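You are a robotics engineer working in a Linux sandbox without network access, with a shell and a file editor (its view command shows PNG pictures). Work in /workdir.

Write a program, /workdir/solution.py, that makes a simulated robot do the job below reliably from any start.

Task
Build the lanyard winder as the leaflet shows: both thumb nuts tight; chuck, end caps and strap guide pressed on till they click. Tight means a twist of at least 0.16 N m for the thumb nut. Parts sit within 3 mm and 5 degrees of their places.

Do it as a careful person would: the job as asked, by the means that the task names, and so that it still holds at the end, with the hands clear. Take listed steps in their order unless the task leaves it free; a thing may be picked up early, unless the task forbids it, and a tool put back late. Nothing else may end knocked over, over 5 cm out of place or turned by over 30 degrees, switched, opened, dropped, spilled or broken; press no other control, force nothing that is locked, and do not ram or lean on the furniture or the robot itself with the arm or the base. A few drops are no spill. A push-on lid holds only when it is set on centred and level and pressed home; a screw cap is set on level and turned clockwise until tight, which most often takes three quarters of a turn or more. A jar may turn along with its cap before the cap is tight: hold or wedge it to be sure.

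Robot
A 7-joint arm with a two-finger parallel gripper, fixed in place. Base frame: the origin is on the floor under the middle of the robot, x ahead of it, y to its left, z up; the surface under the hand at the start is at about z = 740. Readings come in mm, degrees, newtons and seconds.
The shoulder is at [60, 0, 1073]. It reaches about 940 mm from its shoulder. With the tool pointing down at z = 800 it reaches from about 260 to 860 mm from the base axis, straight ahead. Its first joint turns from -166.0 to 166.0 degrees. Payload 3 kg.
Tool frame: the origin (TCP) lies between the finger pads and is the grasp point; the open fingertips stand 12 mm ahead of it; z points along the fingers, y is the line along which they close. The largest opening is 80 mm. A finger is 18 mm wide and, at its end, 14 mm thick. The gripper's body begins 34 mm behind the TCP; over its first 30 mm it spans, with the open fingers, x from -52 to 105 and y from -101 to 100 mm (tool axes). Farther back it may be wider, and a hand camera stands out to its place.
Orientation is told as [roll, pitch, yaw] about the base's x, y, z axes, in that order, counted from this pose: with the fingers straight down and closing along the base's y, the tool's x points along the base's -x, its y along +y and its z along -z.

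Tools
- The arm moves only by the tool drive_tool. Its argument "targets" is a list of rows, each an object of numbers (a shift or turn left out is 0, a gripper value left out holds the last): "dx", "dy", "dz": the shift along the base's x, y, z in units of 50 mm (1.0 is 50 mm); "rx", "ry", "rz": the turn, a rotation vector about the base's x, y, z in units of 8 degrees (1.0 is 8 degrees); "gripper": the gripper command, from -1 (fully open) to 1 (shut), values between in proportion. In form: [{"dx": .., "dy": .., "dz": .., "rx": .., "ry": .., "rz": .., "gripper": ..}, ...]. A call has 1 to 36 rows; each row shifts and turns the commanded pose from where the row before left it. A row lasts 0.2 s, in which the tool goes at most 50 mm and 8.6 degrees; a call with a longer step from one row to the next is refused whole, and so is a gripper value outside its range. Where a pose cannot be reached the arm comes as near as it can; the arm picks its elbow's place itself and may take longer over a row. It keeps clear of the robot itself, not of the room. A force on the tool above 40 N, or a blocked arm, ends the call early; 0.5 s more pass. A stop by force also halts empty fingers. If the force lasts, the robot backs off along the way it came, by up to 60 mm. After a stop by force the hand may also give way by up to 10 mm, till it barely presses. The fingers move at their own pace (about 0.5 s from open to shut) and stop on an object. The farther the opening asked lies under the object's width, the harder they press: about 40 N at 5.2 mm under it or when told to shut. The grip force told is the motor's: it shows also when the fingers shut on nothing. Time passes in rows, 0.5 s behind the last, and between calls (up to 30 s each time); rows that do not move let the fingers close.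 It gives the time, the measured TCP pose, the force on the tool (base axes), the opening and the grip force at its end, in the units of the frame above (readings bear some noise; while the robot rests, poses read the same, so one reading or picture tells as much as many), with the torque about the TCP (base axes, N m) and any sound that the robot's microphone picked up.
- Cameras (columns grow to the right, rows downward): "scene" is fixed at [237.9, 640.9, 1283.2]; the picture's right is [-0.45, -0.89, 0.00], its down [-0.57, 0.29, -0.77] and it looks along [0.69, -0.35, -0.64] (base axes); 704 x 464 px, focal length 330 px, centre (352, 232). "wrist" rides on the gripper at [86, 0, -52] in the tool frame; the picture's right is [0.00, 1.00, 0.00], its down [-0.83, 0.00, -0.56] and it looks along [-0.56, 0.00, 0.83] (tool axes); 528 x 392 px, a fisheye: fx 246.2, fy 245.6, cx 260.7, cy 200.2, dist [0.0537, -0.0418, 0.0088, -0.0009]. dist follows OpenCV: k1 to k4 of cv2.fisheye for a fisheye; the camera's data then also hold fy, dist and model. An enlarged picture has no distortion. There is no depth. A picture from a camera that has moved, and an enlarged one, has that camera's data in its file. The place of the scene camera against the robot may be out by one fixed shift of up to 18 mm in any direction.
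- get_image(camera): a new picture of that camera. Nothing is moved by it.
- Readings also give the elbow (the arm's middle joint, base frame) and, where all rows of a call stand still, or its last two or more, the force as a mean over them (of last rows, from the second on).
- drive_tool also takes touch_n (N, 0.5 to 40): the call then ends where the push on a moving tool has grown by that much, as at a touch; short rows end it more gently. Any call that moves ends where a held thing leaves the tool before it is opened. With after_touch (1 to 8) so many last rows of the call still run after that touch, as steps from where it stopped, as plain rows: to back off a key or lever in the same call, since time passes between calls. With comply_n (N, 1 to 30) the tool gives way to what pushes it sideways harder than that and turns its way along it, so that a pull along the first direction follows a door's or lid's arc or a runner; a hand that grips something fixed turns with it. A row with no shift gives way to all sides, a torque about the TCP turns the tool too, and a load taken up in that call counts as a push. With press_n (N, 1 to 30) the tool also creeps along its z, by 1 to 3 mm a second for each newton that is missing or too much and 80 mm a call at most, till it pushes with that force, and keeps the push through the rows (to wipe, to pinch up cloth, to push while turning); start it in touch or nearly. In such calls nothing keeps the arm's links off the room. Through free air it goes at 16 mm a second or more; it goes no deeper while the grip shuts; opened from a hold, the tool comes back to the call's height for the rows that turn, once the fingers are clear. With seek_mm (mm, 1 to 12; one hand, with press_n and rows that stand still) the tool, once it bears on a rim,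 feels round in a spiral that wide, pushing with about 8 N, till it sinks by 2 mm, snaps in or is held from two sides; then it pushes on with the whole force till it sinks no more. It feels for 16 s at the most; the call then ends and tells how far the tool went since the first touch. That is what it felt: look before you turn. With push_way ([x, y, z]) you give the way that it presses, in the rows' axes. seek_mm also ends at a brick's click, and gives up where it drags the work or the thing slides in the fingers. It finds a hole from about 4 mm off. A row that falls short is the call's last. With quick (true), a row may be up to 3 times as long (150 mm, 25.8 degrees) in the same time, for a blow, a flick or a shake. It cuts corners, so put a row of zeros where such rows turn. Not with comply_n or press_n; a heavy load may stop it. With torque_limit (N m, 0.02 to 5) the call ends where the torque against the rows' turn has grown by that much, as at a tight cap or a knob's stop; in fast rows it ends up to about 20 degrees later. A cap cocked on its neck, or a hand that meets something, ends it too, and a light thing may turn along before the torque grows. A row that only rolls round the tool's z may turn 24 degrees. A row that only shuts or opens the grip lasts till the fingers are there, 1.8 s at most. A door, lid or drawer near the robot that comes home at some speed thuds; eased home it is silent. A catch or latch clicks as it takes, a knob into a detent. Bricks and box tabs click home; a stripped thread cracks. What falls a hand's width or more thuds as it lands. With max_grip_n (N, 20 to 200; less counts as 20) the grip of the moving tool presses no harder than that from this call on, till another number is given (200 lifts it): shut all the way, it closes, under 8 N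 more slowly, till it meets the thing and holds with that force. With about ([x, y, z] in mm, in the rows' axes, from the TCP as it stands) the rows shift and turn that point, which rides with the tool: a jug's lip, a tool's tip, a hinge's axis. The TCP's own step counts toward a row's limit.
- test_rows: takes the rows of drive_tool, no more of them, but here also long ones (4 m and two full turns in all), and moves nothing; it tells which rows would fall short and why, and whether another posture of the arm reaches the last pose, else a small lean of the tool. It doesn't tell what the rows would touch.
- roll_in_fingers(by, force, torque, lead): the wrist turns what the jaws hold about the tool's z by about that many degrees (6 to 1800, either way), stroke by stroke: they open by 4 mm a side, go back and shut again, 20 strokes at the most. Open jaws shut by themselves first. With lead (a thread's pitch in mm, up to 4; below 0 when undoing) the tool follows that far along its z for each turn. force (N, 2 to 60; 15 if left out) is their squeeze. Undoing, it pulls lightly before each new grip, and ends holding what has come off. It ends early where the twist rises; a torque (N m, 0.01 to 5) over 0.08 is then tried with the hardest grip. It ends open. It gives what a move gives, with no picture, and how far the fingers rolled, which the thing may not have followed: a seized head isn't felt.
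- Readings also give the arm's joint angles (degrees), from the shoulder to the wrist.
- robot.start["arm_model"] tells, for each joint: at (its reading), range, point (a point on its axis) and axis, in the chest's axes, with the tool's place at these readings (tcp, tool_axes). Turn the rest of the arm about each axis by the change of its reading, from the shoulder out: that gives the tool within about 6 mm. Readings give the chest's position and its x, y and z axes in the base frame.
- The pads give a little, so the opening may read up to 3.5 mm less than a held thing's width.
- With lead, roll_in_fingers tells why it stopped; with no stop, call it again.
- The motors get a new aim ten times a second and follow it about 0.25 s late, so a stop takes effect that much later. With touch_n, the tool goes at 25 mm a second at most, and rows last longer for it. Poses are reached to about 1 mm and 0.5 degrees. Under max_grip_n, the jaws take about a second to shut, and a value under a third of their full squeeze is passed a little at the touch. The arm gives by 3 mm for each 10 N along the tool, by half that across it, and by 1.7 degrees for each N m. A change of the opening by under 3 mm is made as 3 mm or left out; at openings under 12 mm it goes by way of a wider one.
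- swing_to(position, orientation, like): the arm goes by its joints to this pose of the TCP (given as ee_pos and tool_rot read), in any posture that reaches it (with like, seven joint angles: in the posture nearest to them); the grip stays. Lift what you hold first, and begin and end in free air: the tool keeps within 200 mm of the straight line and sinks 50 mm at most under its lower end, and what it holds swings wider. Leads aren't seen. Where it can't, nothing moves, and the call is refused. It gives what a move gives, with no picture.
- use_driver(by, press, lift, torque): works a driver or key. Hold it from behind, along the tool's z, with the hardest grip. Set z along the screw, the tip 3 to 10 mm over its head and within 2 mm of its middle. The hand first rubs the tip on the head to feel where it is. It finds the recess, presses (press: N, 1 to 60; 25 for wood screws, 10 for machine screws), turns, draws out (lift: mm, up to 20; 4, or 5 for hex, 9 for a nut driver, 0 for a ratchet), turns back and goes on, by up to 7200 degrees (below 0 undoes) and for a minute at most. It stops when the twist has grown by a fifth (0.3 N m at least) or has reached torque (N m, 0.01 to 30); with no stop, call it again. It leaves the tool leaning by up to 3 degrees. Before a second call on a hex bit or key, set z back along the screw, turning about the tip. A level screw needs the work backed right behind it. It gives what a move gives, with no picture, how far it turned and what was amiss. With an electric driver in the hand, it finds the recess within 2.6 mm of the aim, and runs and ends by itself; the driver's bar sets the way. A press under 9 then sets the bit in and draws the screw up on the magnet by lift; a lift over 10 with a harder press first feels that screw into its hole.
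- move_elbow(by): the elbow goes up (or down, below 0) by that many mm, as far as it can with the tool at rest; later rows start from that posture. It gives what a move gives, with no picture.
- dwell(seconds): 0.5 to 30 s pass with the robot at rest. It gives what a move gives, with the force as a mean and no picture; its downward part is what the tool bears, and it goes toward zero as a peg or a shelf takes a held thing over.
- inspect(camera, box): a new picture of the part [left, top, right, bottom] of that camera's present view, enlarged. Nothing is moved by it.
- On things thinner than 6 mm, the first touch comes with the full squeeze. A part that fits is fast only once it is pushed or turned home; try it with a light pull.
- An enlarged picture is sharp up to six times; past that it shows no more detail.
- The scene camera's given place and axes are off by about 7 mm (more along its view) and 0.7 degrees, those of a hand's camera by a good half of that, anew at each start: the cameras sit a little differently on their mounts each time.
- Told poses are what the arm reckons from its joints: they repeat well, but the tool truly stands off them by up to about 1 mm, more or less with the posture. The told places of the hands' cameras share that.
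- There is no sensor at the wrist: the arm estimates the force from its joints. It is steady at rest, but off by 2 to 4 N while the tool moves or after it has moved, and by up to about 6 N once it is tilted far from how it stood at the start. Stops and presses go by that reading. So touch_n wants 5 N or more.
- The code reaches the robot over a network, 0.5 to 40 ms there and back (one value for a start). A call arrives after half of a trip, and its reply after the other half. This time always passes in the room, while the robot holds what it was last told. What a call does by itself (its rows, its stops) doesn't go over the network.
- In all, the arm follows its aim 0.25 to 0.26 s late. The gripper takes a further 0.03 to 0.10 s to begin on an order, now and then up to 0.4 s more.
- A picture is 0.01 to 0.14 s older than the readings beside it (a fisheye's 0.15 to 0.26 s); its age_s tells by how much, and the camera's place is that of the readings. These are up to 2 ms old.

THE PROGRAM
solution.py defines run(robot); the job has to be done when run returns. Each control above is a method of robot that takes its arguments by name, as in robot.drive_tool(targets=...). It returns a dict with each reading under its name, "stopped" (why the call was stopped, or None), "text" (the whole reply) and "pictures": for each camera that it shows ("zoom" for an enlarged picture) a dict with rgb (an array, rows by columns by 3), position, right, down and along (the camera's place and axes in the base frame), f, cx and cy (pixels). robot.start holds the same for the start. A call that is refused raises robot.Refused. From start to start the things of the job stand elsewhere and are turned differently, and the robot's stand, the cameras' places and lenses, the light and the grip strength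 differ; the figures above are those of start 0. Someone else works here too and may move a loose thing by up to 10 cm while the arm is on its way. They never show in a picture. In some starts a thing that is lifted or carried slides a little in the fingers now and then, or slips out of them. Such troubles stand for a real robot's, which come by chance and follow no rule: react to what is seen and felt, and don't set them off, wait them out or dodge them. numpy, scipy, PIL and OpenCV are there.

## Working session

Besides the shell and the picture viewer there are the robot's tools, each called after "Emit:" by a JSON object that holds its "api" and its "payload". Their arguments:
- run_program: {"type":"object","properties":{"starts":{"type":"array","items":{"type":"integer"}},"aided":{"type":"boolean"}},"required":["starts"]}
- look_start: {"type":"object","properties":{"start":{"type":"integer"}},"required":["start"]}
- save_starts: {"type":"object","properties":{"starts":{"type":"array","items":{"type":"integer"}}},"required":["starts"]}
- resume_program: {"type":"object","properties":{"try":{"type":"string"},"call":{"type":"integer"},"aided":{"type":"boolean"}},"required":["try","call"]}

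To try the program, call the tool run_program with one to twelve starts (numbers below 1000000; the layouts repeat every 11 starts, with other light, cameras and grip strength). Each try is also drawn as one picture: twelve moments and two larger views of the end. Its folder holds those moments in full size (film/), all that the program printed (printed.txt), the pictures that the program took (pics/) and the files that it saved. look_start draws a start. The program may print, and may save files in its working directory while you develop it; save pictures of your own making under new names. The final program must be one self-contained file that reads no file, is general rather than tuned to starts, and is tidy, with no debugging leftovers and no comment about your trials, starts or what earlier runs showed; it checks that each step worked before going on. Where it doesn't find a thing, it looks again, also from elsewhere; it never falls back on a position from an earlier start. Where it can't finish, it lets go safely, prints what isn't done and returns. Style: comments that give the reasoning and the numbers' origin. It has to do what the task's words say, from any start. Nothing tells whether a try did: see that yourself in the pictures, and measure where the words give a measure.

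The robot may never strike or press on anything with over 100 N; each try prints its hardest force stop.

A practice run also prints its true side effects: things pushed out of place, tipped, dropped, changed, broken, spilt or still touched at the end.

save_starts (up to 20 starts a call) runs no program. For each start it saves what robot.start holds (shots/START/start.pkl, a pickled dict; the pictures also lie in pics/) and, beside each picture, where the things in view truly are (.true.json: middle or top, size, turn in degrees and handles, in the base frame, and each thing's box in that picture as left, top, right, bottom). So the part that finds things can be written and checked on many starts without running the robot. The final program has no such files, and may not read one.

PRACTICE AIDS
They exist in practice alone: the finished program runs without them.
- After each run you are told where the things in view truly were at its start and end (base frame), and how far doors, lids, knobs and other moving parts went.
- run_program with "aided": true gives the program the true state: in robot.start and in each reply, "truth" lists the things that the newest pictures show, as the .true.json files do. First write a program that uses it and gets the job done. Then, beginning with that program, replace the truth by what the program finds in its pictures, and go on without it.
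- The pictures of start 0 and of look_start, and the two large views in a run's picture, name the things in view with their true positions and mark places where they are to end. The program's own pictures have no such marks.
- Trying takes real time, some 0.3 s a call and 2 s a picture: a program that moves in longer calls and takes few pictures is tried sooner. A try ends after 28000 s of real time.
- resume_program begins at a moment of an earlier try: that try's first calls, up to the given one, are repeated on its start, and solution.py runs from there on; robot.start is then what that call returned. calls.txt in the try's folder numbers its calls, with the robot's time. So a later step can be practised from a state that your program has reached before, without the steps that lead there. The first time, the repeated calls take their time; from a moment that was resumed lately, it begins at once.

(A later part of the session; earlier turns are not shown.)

```bash
cd /workdir && cat dev/h.py | head -150
```

```text
# ================================================================ DEV HARNESS
import pickle, base64, time, os, re, traceback
np.set_printoptions(precision=2, suppress=True, linewidth=170)
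LOG = open('log.txt', 'w')
def log(*a):
    print(*a, file=LOG, flush=True)
SKIP = ('clock', 'ee_pos', 'tool_rot', 'wrist_force', 'ft_torque', 'gripper_width', 'gripper_force', 'joint angles', 'elbow', 'chest', 'truth')
class Spy:
    def __init__(self, robot, n=0):
        self.robot, self.start, self.Refused, self.n = robot, robot.start, robot.Refused, n
        self.truth = None
    def __getattr__(self, name):
        f = getattr(self.robot, name)
        def call(**k):
            t = time.time()
            try: r = f(**k)
            except Exception as e:
                log('  REFUSED', name, e); raise
            self.n += 1
            if r.get('truth'): self.truth = r['truth']
            opts = {a: (len(b) if a == 'targets' else np.round(b, 2).tolist() if not isinstance(b, str) else b) for a, b in k.items()}
            extra = ' | '.join(l for l in r.get('text', '').split('\n') if l.strip() and not l.strip().startswith(SKIP + ('joints allow', 'mean force')) and '.png' not in l)
            if name in ('inspect', 'get_image'):
                log('  #%d %s' % (self.n, name))
                for p in r['pictures'].values(): self.picture = p
            else:
                log(re.sub(r"[,'\[\]]|targets: ", '', '  #%d %s %s t%.0f P%s R%s F%s T%s w%s/%.0f' % (self.n, name.replace('drive_tool', 'd'), str(opts).replace("'targets': ", ''), r['clock'], r['ee_pos'], r['tool_rot'], r['wrist_force'], r['ft_torque'], r['gripper_width'], r['gripper_force'])), 'STOP' if r['stopped'] else '', extra[:400], '@j', np.round(r['joint angles']).astype(int).tolist())
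            return r
        return call
def overlay(view, items, name):
    im = view.rgb[..., ::-1].copy()
    im = np.clip(im * (150 / max(np.percentile(im, 70), 40)), 0, 255).astype(np.uint8)
    for k, (solids, pose) in enumerate(items):
        o = Outline(view, solids, pose, [it for it in items if it[1] is not pose], spacing=4)
        for u, v in view.project(apply(pose, o.points)):
            if 0 <= int(v) < im.shape[0] and 0 <= int(u) < im.shape[1]: im[int(v), int(u)] = [(255, 0, 255), (0, 255, 255), (255, 255, 0)][min(k, 2)]
    cv2.imwrite('o%03d_%s.png' % (SPY.n, name), im[::-1, ::-1])
def plain(job):
    sc = job.scene
    P = lambda p: (KINDS.index(p.kind), p.pose, p.score)
    return dict(n=SPY.n, shoulder=sc.shoulder, plate=sc.plate, leaflet=sc.leaflet, tint=sc.tint, ends=sc.ends, mounted=[P(p) for p in sc.mounted],
                loose=[P(p) for p in sc.loose], held=job.held and P(job.held), width=job.width, mount=job.arm.mount, lens=LENS,
                extra={})
def keep(job, name):
    st = plain(job)
    try: pickle.dump(st, open('s_%s.pkl' % name, 'wb'))
    except Exception: st['extra'] = {}; pickle.dump(st, open('s_%s.pkl' % name, 'wb'))
    log('== state', name, 'call', SPY.n)
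def keep_view(job, name):
    st = plain(job); st['picture'] = SPY.picture; st['opening'] = job.arm.opening; st['extra'] = {}
    pickle.dump(st, open('v%03d_%s.pkl' % (SPY.n, name), 'wb'))
def spied(cls, name, before=None, after=None):
    f = getattr(cls, name)
    def g(self, *a, **k):
        if before: before(self, *a, **k)
        r = f(self, *a, **k)
        if after: after(self, r, *a, **k)
        return r
    setattr(cls, name, g)
def rel(pose): return 'uvz %s tilt %.1f yaw %.1f' % ((inverse(JOB.scene.plate) @ pose)[:3, 3], tilt_of(pose), heading((inverse(JOB.scene.plate) @ pose)[:, 0]))
VIEW = [None]
def _enl(self, r, *a, **k):
    VIEW[0] = r
    if KEEP_VIEWS: keep_view(JOB, 'z')
KEEP_VIEWS = True
spied(Arm, 'enlarge', after=_enl)
spied(Job, 'take_in', after=lambda self, r, *a: log('take_in', [(p.kind.name, p.middle.round().tolist(), round(tilt_of(p.pose)), round(p.score, 2)) for p in r]))
spied(Job, 'pick', before=lambda self, part, g: log('pick', part.kind.name, part.middle, 'lean %.0f' % (180 - tilt_of(g.tool)), 'cost %.0f' % g.cost, 'drop' if g.drop is not None else ''),
      after=lambda self, r, part, g: (overlay(VIEW[0], [(part.kind.solids + [part.kind.teeth] * bool(part.kind.teeth), part.pose)], 'pick'), log('picked', r, part.middle)))
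_see = Job.see_held
def see_held(self, view, *a):
    before = self.held.pose
    r = _see(self, view, *a)
    log('see_held', r, 'shift', difference(before, self.held.pose)[0], 'turn', difference(before, self.held.pose)[1])
    return r
Job.see_held = see_held
def begin(robot, state=None):
    global SPY, JOB, LENS
    if state is None:
        SPY = Spy(robot); LENS = dict(robot.start['pictures']['wrist']); LENS['rgb'] = np.zeros_like(LENS['rgb'][..., :1])
        JOB = Job(SPY)
        return JOB
    st = pickle.load(open(state, 'rb'))
    SPY = Spy(robot, st['n']); LENS = st['lens']
    SPY.start = dict(robot.start); SPY.start['pictures'] = {'wrist': LENS}
    SPY.start['chest position'] = st['shoulder']; SPY.start['arm_model'] = {'point': [[0, 0, 0]]}
    JOB = job = Job(SPY); sc = job.scene
    P = lambda p: Part(KINDS[p[0]], p[1], p[2])
    sc.plate, sc.leaflet, sc.tint, sc.ends = st['plate'], st['leaflet'], st['tint'], st['ends']
    sc.mounted, sc.loose = [P(p) for p in st['mounted']], [P(p) for p in st['loose']]
    sc.winder += [s.placed(*t.post, t.foot) for t in STEPS[:len(sc.mounted)] for s in t.kind.solids]
    job.held, job.width, job.arm.mount = st['held'] and P(st['held']), st['width'], st['mount']
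    job.__dict__.update(st['extra'])
    return job

_note = Arm.note
def note(self, reply, aim=None):
    r = _note(self, reply, aim)
    if aim is not None and not reply['stopped']:
        d = np.r_[difference(aim, self.pose)]
        if self.aim is self.pose: log('    aim reset', d)
        RESID.append(d)
    return r
RESID = []
Arm.note = note
def _lu(self, seat, step):
    tool = seat @ inverse(self.held.pose)
    log('lined up', step.name, rel(seat), 'home z %.1f' % tool[2, 3])
    plate = seat @ inverse(shift(*step.post, step.foot) @ turn(z=heading((inverse(self.scene.plate) @ seat)[:, 0])))
    overlay(VIEW[0], [(step.kind.shapes, VIEW[0].tool @ self.held.pose), (PLATE, plate)], 'line')
    keep(self, 'lined%d' % STEPS.index(step))
spied(Job, 'line_up', after=_lu)
_wi = winder_in
def winder_in(view, scene, post, others):
    r = _wi(view, scene, post, others)
    log('winder_in %.2f' % r[1], apply(inverse(scene.plate) @ r[0], (*post, 40)) - (*post, 40))
    return r
_so = seen_on_post
def seen_on_post(view, scene, step):
    r = _so(view, scene, step)
    log('see_mounted', rel(r[0]), 'above %.2f' % r[1], 'agree %.2f' % r[2]); overlay(VIEW[0], [(step.kind.shapes, r[0])], 'seat')
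    return r
_cal = calibrate
def calibrate(views, plate):
    r = _cal(views, plate)
    log('calibrate %d views %.2f' % (len(views), r[2]), np.r_[(inverse(TOLD_MOUNT) @ r[0])[:3, 3], rotation_vector(inverse(TOLD_MOUNT) @ r[0])])
    return r
_fpl = find_plate
def find_plate(view, table):
    r = _fpl(view, table); log('find_plate %.2f' % r[1], r[0][:2, 3]); return r
LASTFIT = [0]
_fp = fit_pose
def fit_pose(*a, **k):
    r = _fp(*a, **k); LASTFIT[0] = r[1]
    return r
spied(Job, 'fit', before=lambda self, step: log('=====', step.name, 'real %.0f cpu %.0f' % (time.time() - T0, time.process_time())))
spied(Job, 'fetch', after=lambda self, r, step: keep(self, 'held%d' % STEPS.index(step)))
spied(Job, 'fit', after=lambda self, r, step: keep(self, 'done%d' % STEPS.index(step)))
spied(Job, 'survey', after=lambda self, r: (keep(self, 'survey'), log('survey', self.scene.plate[:3, 3], [apply(inverse(self.scene.plate), e[:3, 3]) for e in self.scene.ends], len(self.scene.loose))))
T0 = time.time()
_print = print
def print(*a, **k):
    _print(*a, **k)
    if 'file' not in k:
        _print('PRINT', *a, file=LOG, flush=True)
        if VIEW[0] is not None and ':' in str(a[0]): overlay(VIEW[0], [], 'trouble')
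_Job = Job
def full(robot):
```

```bash
cd /workdir && awk '/^pick chuck \[ 640.96/{f=1} f{print; n++} n>14{exit}' runs/031_start107/log.txt | cut -c1-220; echo; awk '/^pick chuck \[ 640.54/{f=1} f{print; n++} n>14{exit}' runs/031_start107/log.txt | cut -c1-220; sed -n 150,200p dev/h.py
```

```text
pick chuck [ 640.96 -198.66  779.6 ] lean 5 cost 24 drop
  #491 d {1 max_grip_n: 200} t994 P609.8 -330.1 925.3 R0.0 9.9 -71.3 F3.2 -0.7 0.8 T0.2 0.34 0.04 w80.0/0   @j [-11, 32, -25, 97, 21, 63, 26]
  #492 move_elbow {by: 200} t995 P609.8 -330.2 925.3 R0.0 9.9 -71.3 F2.9 -0.5 2.0 T0.32 0.35 -0.04 w80.0/0  out of reach, approached as far as the arm can: row 1 @j [-22, 30, -12, 98, 14, 62, 31]
  #493 d {6} t997 P647.6 -203.1 835.5 R-0.2 5.1 -31.9 F2.9 -0.1 3.7 T0.0 0.1 0.08 w80.0/0   @j [-15, 34, -5, 107, 5, 45, 9]
  #494 d {1} t998 P647.5 -202.9 830.0 R-0.1 5.2 -32.0 F3.7 -0.9 3.3 T0.2 0.35 0.22 w80.0/0   @j [-15, 34, -5, 107, 5, 44, 9]
  #495 d {1 touch_n: 10} t999 P647.7 -203.3 826.8 R-0.1 5.1 -32.0 F4.7 0.4 2.8 T0.07 0.46 0.07 w80.0/0   @j [-15, 34, -5, 107, 5, 44, 9]
  #496 d {13 touch_n: 10} t1002 P647.5 -202.8 775.6 R-0.1 5.1 -32.0 F2.1 -1.2 2.4 T0.32 0.19 0.17 w80.0/0   @j [-15, 40, -4, 105, 6, 40, 9]
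  #497 d {5 touch_n: 6.0} t1003 P647.5 -202.8 770.5 R-0.1 5.2 -32.0 F2.0 -1.1 2.2 T0.19 0.21 0.18 w80.0/0   @j [-15, 41, -4, 105, 6, 39, 9]
  #498 d {1 max_grip_n: 20} t1006 P647.5 -203.0 770.4 R0.2 5.0 -31.9 F0.9 -0.6 2.7 T0.16 0.13 0.0 w12.0/18   @j [-16, 41, -4, 105, 6, 39, 8]
  #499 d {1 max_grip_n: 200} t1007 P647.5 -203.0 770.4 R0.2 5.0 -31.9 F0.9 -0.7 3.1 T0.16 0.12 0.01 w12.0/30   @j [-16, 41, -4, 105, 6, 39, 8]
  #500 d {1 max_grip_n: 200} t1008 P647.5 -203.0 770.4 R0.2 5.0 -31.9 F0.9 -0.7 2.7 T0.16 0.13 0.0 w79.8/0   @j [-16, 41, -4, 105, 6, 39, 8]
PRINT chuck on the blue gear: the jaws did not close on the chuck
  #501 dwell {seconds: 0.5} t1009 P647.5 -203.0 770.4 R0.2 5.0 -31.9 F0.9 -0.6 3.0 T0.16 0.13 0.0 w79.8/0   @j [-16, 41, -4, 105, 6, 39, 8]
  #502 d {3} t1010 P646.7 -202.4 835.0 R0.2 4.9 -31.9 F4.1 -0.6 -0.8 T0.23 0.48 -0.07 w79.8/0   @j [-15, 33, -5, 107, 5, 44, 9]
  #503 d {5} t1012 P572.1 -176.1 1020.0 R0.0 9.6 -19.0 F4.4 0.9 0.0 T0.12 0.32 -0.04 w79.8/0   @j [-14, 7, -5, 115, 1, 67, 0]

pick chuck [ 640.54 -198.79  779.51] lean 0 cost 26 drop
  #521 d {1 max_grip_n: 200} t1054 P610.1 -330.4 926.1 R0.1 9.9 -71.2 F1.8 -0.2 1.9 T0.12 0.06 0.04 w79.8/0   @j [-23, 30, -12, 98, 14, 62, 31]
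  #522 d {29} t1061 P647.2 -203.6 835.6 R0.0 0.0 148.1 F1.7 -0.8 -0.8 T0.28 0.16 0.11 w79.8/0   @j [-42, 34, 24, 111, -21, 39, -154]
  #523 d {1} t1062 P647.1 -202.5 830.3 R0.0 0.0 148.2 F0.5 -0.2 1.3 T0.23 -0.03 0.13 w79.8/0   @j [-42, 35, 24, 111, -21, 39, -153]
  #524 d {2 touch_n: 10} t1062 P647.6 -203.1 826.2 R0.0 0.0 148.2 F3.0 0.8 1.8 T0.07 0.28 0.28 w79.8/0   @j [-42, 36, 23, 110, -22, 38, -153]
  #525 d {13 touch_n: 10} t1066 P647.2 -202.9 775.1 R0.0 0.0 148.2 F3.3 0.3 2.7 T0.05 0.27 0.16 w79.8/0   @j [-40, 42, 20, 109, -24, 34, -151]
  #526 d {5 touch_n: 6.0} t1067 P647.4 -203.3 770.0 R0.0 0.0 148.2 F3.6 2.0 3.0 T-0.02 0.32 0.22 w79.8/0   @j [-39, 42, 20, 108, -25, 34, -151]
  #527 d {1 max_grip_n: 20} t1070 P647.5 -203.3 770.1 R0.0 0.1 148.2 F3.5 1.9 2.9 T0.01 0.31 0.22 w12.0/18   @j [-39, 42, 20, 108, -25, 34, -151]
  #528 d {1 max_grip_n: 200} t1071 P647.5 -203.3 770.1 R0.0 0.1 148.2 F3.6 1.9 3.2 T0.01 0.32 0.21 w12.0/18   @j [-39, 42, 20, 108, -25, 34, -151]
  #529 d {1 max_grip_n: 200} t1072 P647.6 -203.3 770.1 R0.0 0.1 148.2 F3.5 2.0 3.0 T0.0 0.31 0.22 w16.9/0   @j [-39, 42, 20, 108, -25, 34, -151]
  #530 d {1 max_grip_n: 200} t1073 P647.6 -203.3 770.0 R0.0 0.0 148.2 F3.6 2.0 3.2 T0.0 0.33 0.22 w12.0/30   @j [-39, 42, 20, 108, -25, 34, -151]
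  #531 d {1 max_grip_n: 200} t1074 P647.6 -203.3 770.1 R0.0 0.1 148.2 F3.6 2.0 3.0 T-0.01 0.32 0.22 w79.6/0   @j [-39, 42, 20, 108, -25, 34, -151]
PRINT chuck on the blue gear: the jaws did not close on the chuck
  #532 dwell {seconds: 0.5} t1075 P647.5 -203.3 770.1 R0.0 0.1 148.2 F3.6 2.0 2.9 T-0.01 0.32 0.21 w79.6/0   @j [-39, 42, 20, 108, -25, 34, -151]
  #533 d {3} t1076 P647.1 -202.7 834.3 R0.0 0.0 148.2 F4.0 -0.4 -0.5 T0.18 0.35 0.04 w79.6/0   @j [-42, 34, 24, 111, -21, 39, -153]
def full(robot):
    global Job
    job = begin(robot)
    Job = lambda robot: job
    try: _run(SPY)
    except Exception: print(traceback.format_exc())
    print('real %.0f cpu %.0f' % (time.time() - T0, time.process_time()))
_run = run
run = full
def snap(name, point=None, radius=60):
    arm = JOB.arm; arm.rest()
    v = arm.enlarge(arm.pose[:3, 3] if point is None else point, radius)
    overlay(v, [(p.kind.solids, p.pose) for p in JOB.scene.mounted[::-1]], name)
    return v
spied(Job, 'drag', before=lambda self, part, t, way: log('drag', part.kind.name, part.middle, way, 'lean %.0f' % (180 - tilt_of(t.tool))))
_fa = find_askew
def find_askew(views, scene, kind, spot):
    r = _fa(views, scene, kind, spot); log('find_askew', kind.name, spot, r and (r.middle, round(tilt_of(r.pose)))); return r
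```

View /workdir/runs/031_start107/o490_seat.png

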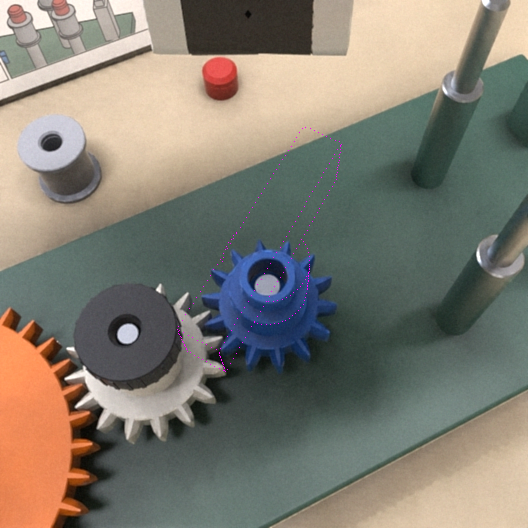

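```bash
cd /workdir && cat dev/ed.py build.sh dev/inj.py; awk 'length > 120 {print FILENAME": "FNR": "length}' src/*.py; python -m pyflakes --version; python -m pycodestyle --version
```

```text
def sub(f,a,b,n=1):
    f='/workdir/src/'+f; s=open(f).read(); assert s.count(a)==n,(f,a,s.count(a))
    open(f,'w').write(s.replace(a,b))
#!/bin/bash
cd /workdir; cat src/*.py "$@" > solution.py; python3 -m py_compile solution.py && wc -l solution.py
# drops every part once near the plate; nuts are not tightened
import random
RNG = random.Random(); ARMED = [False]; ZONE = 30
_travel = Job.travel
def travel(self, goal):
    if not (self.held and ARMED[0] and self.scene.off_plate(goal[:3, 3]) < 0): return _travel(self, goal)
    ARMED[0] = False; arm = self.arm
    poses, at = [], arm.aim
    for end, step in route(self.scene, arm.pose, goal, self.boxes()):
        poses += glide(at, end, arm.shoulder, step); at = end
    near = [k for k, p in enumerate(poses) if self.scene.off_plate(p[:3, 3]) < ZONE and k > 1]
    k = RNG.choice(near); poses += [goal] * 3
    first = max(k - 6, 0)
    if first: arm.drive(poses[:first])
    batch = poses[first:k + 2]
    rows = [dict(zip(('dx', 'dy', 'dz', 'rx', 'ry', 'rz'), map(float, np.r_[difference(*pair)] / [50, 50, 50, 8, 8, 8]))) for pair in zip([arm.aim] + batch, batch)]
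    rows[-3]['gripper'] = 1 - min(self.width + 5, 80) / 40
    arm.note(arm.robot.drive_tool(targets=rows), batch[-1]); arm.grip(0)
    print('INJECT', self.held.kind.name, apply(inverse(self.scene.plate) @ poses[k] @ self.held.pose, (0, 0, 0)).round(), 'row %d of %d' % (k, len(poses) - 3))
    keep(self, 'drop%d' % len(self.scene.mounted))
    self.check_hold()
Job.travel = travel
def tighten(self, step, pose, above):
    arm = self.arm
    step.foot += above; step.rise -= above
    return True
Job.tighten = tighten
def steps(job, first=0, last=16):
    for i, step in list(enumerate(STEPS))[first:last]:
        ARMED[0] = True; t = job.arm.reply['clock']
        try:
            job.persist(step.name, lambda: job.fit(step)); print('OK', step.name, '%.0f s' % (job.arm.reply['clock'] - t))
        except Exception as e:
            print('FAILED', step.name, e if isinstance(e, Unfinished) else traceback.format_exc())
            job.look_at(apply(job.scene.plate, (*step.post, 20)), 150); overlay(VIEW[0], [], 'FAILED')
            job.scene.mounted.append(Part(step.kind, job.scene.plate @ shift(*step.post, step.foot)))
_persist = Job.persist
def run(robot):
    job = begin(robot); RNG.seed(int(abs(robot.start['ee_pos'][0]) * 10))
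    job.survey()
    steps(job)
TRIES = 3
src/20_shapes.py: 153: 122
src/30_vision.py: 68: 121
src/50_finding.py: 34: 127
src/50_finding.py: 109: 121
src/50_finding.py: 262: 134
src/50_finding.py: 276: 125
src/50_finding.py: 277: 125
src/50_finding.py: 287: 126
src/60_arm.py: 58: 123
src/60_arm.py: 74: 129
src/70_plans.py: 131: 121
src/70_plans.py: 187: 121
src/70_plans.py: 283: 121
src/70_plans.py: 292: 122
src/70_plans.py: 329: 127
src/70_plans.py: 345: 126
src/80_job.py: 160: 122
src/80_job.py: 174: 122
src/80_job.py: 560: 123
python3.13: No module named pyflakes
python3.13: No module named pycodestyle
```

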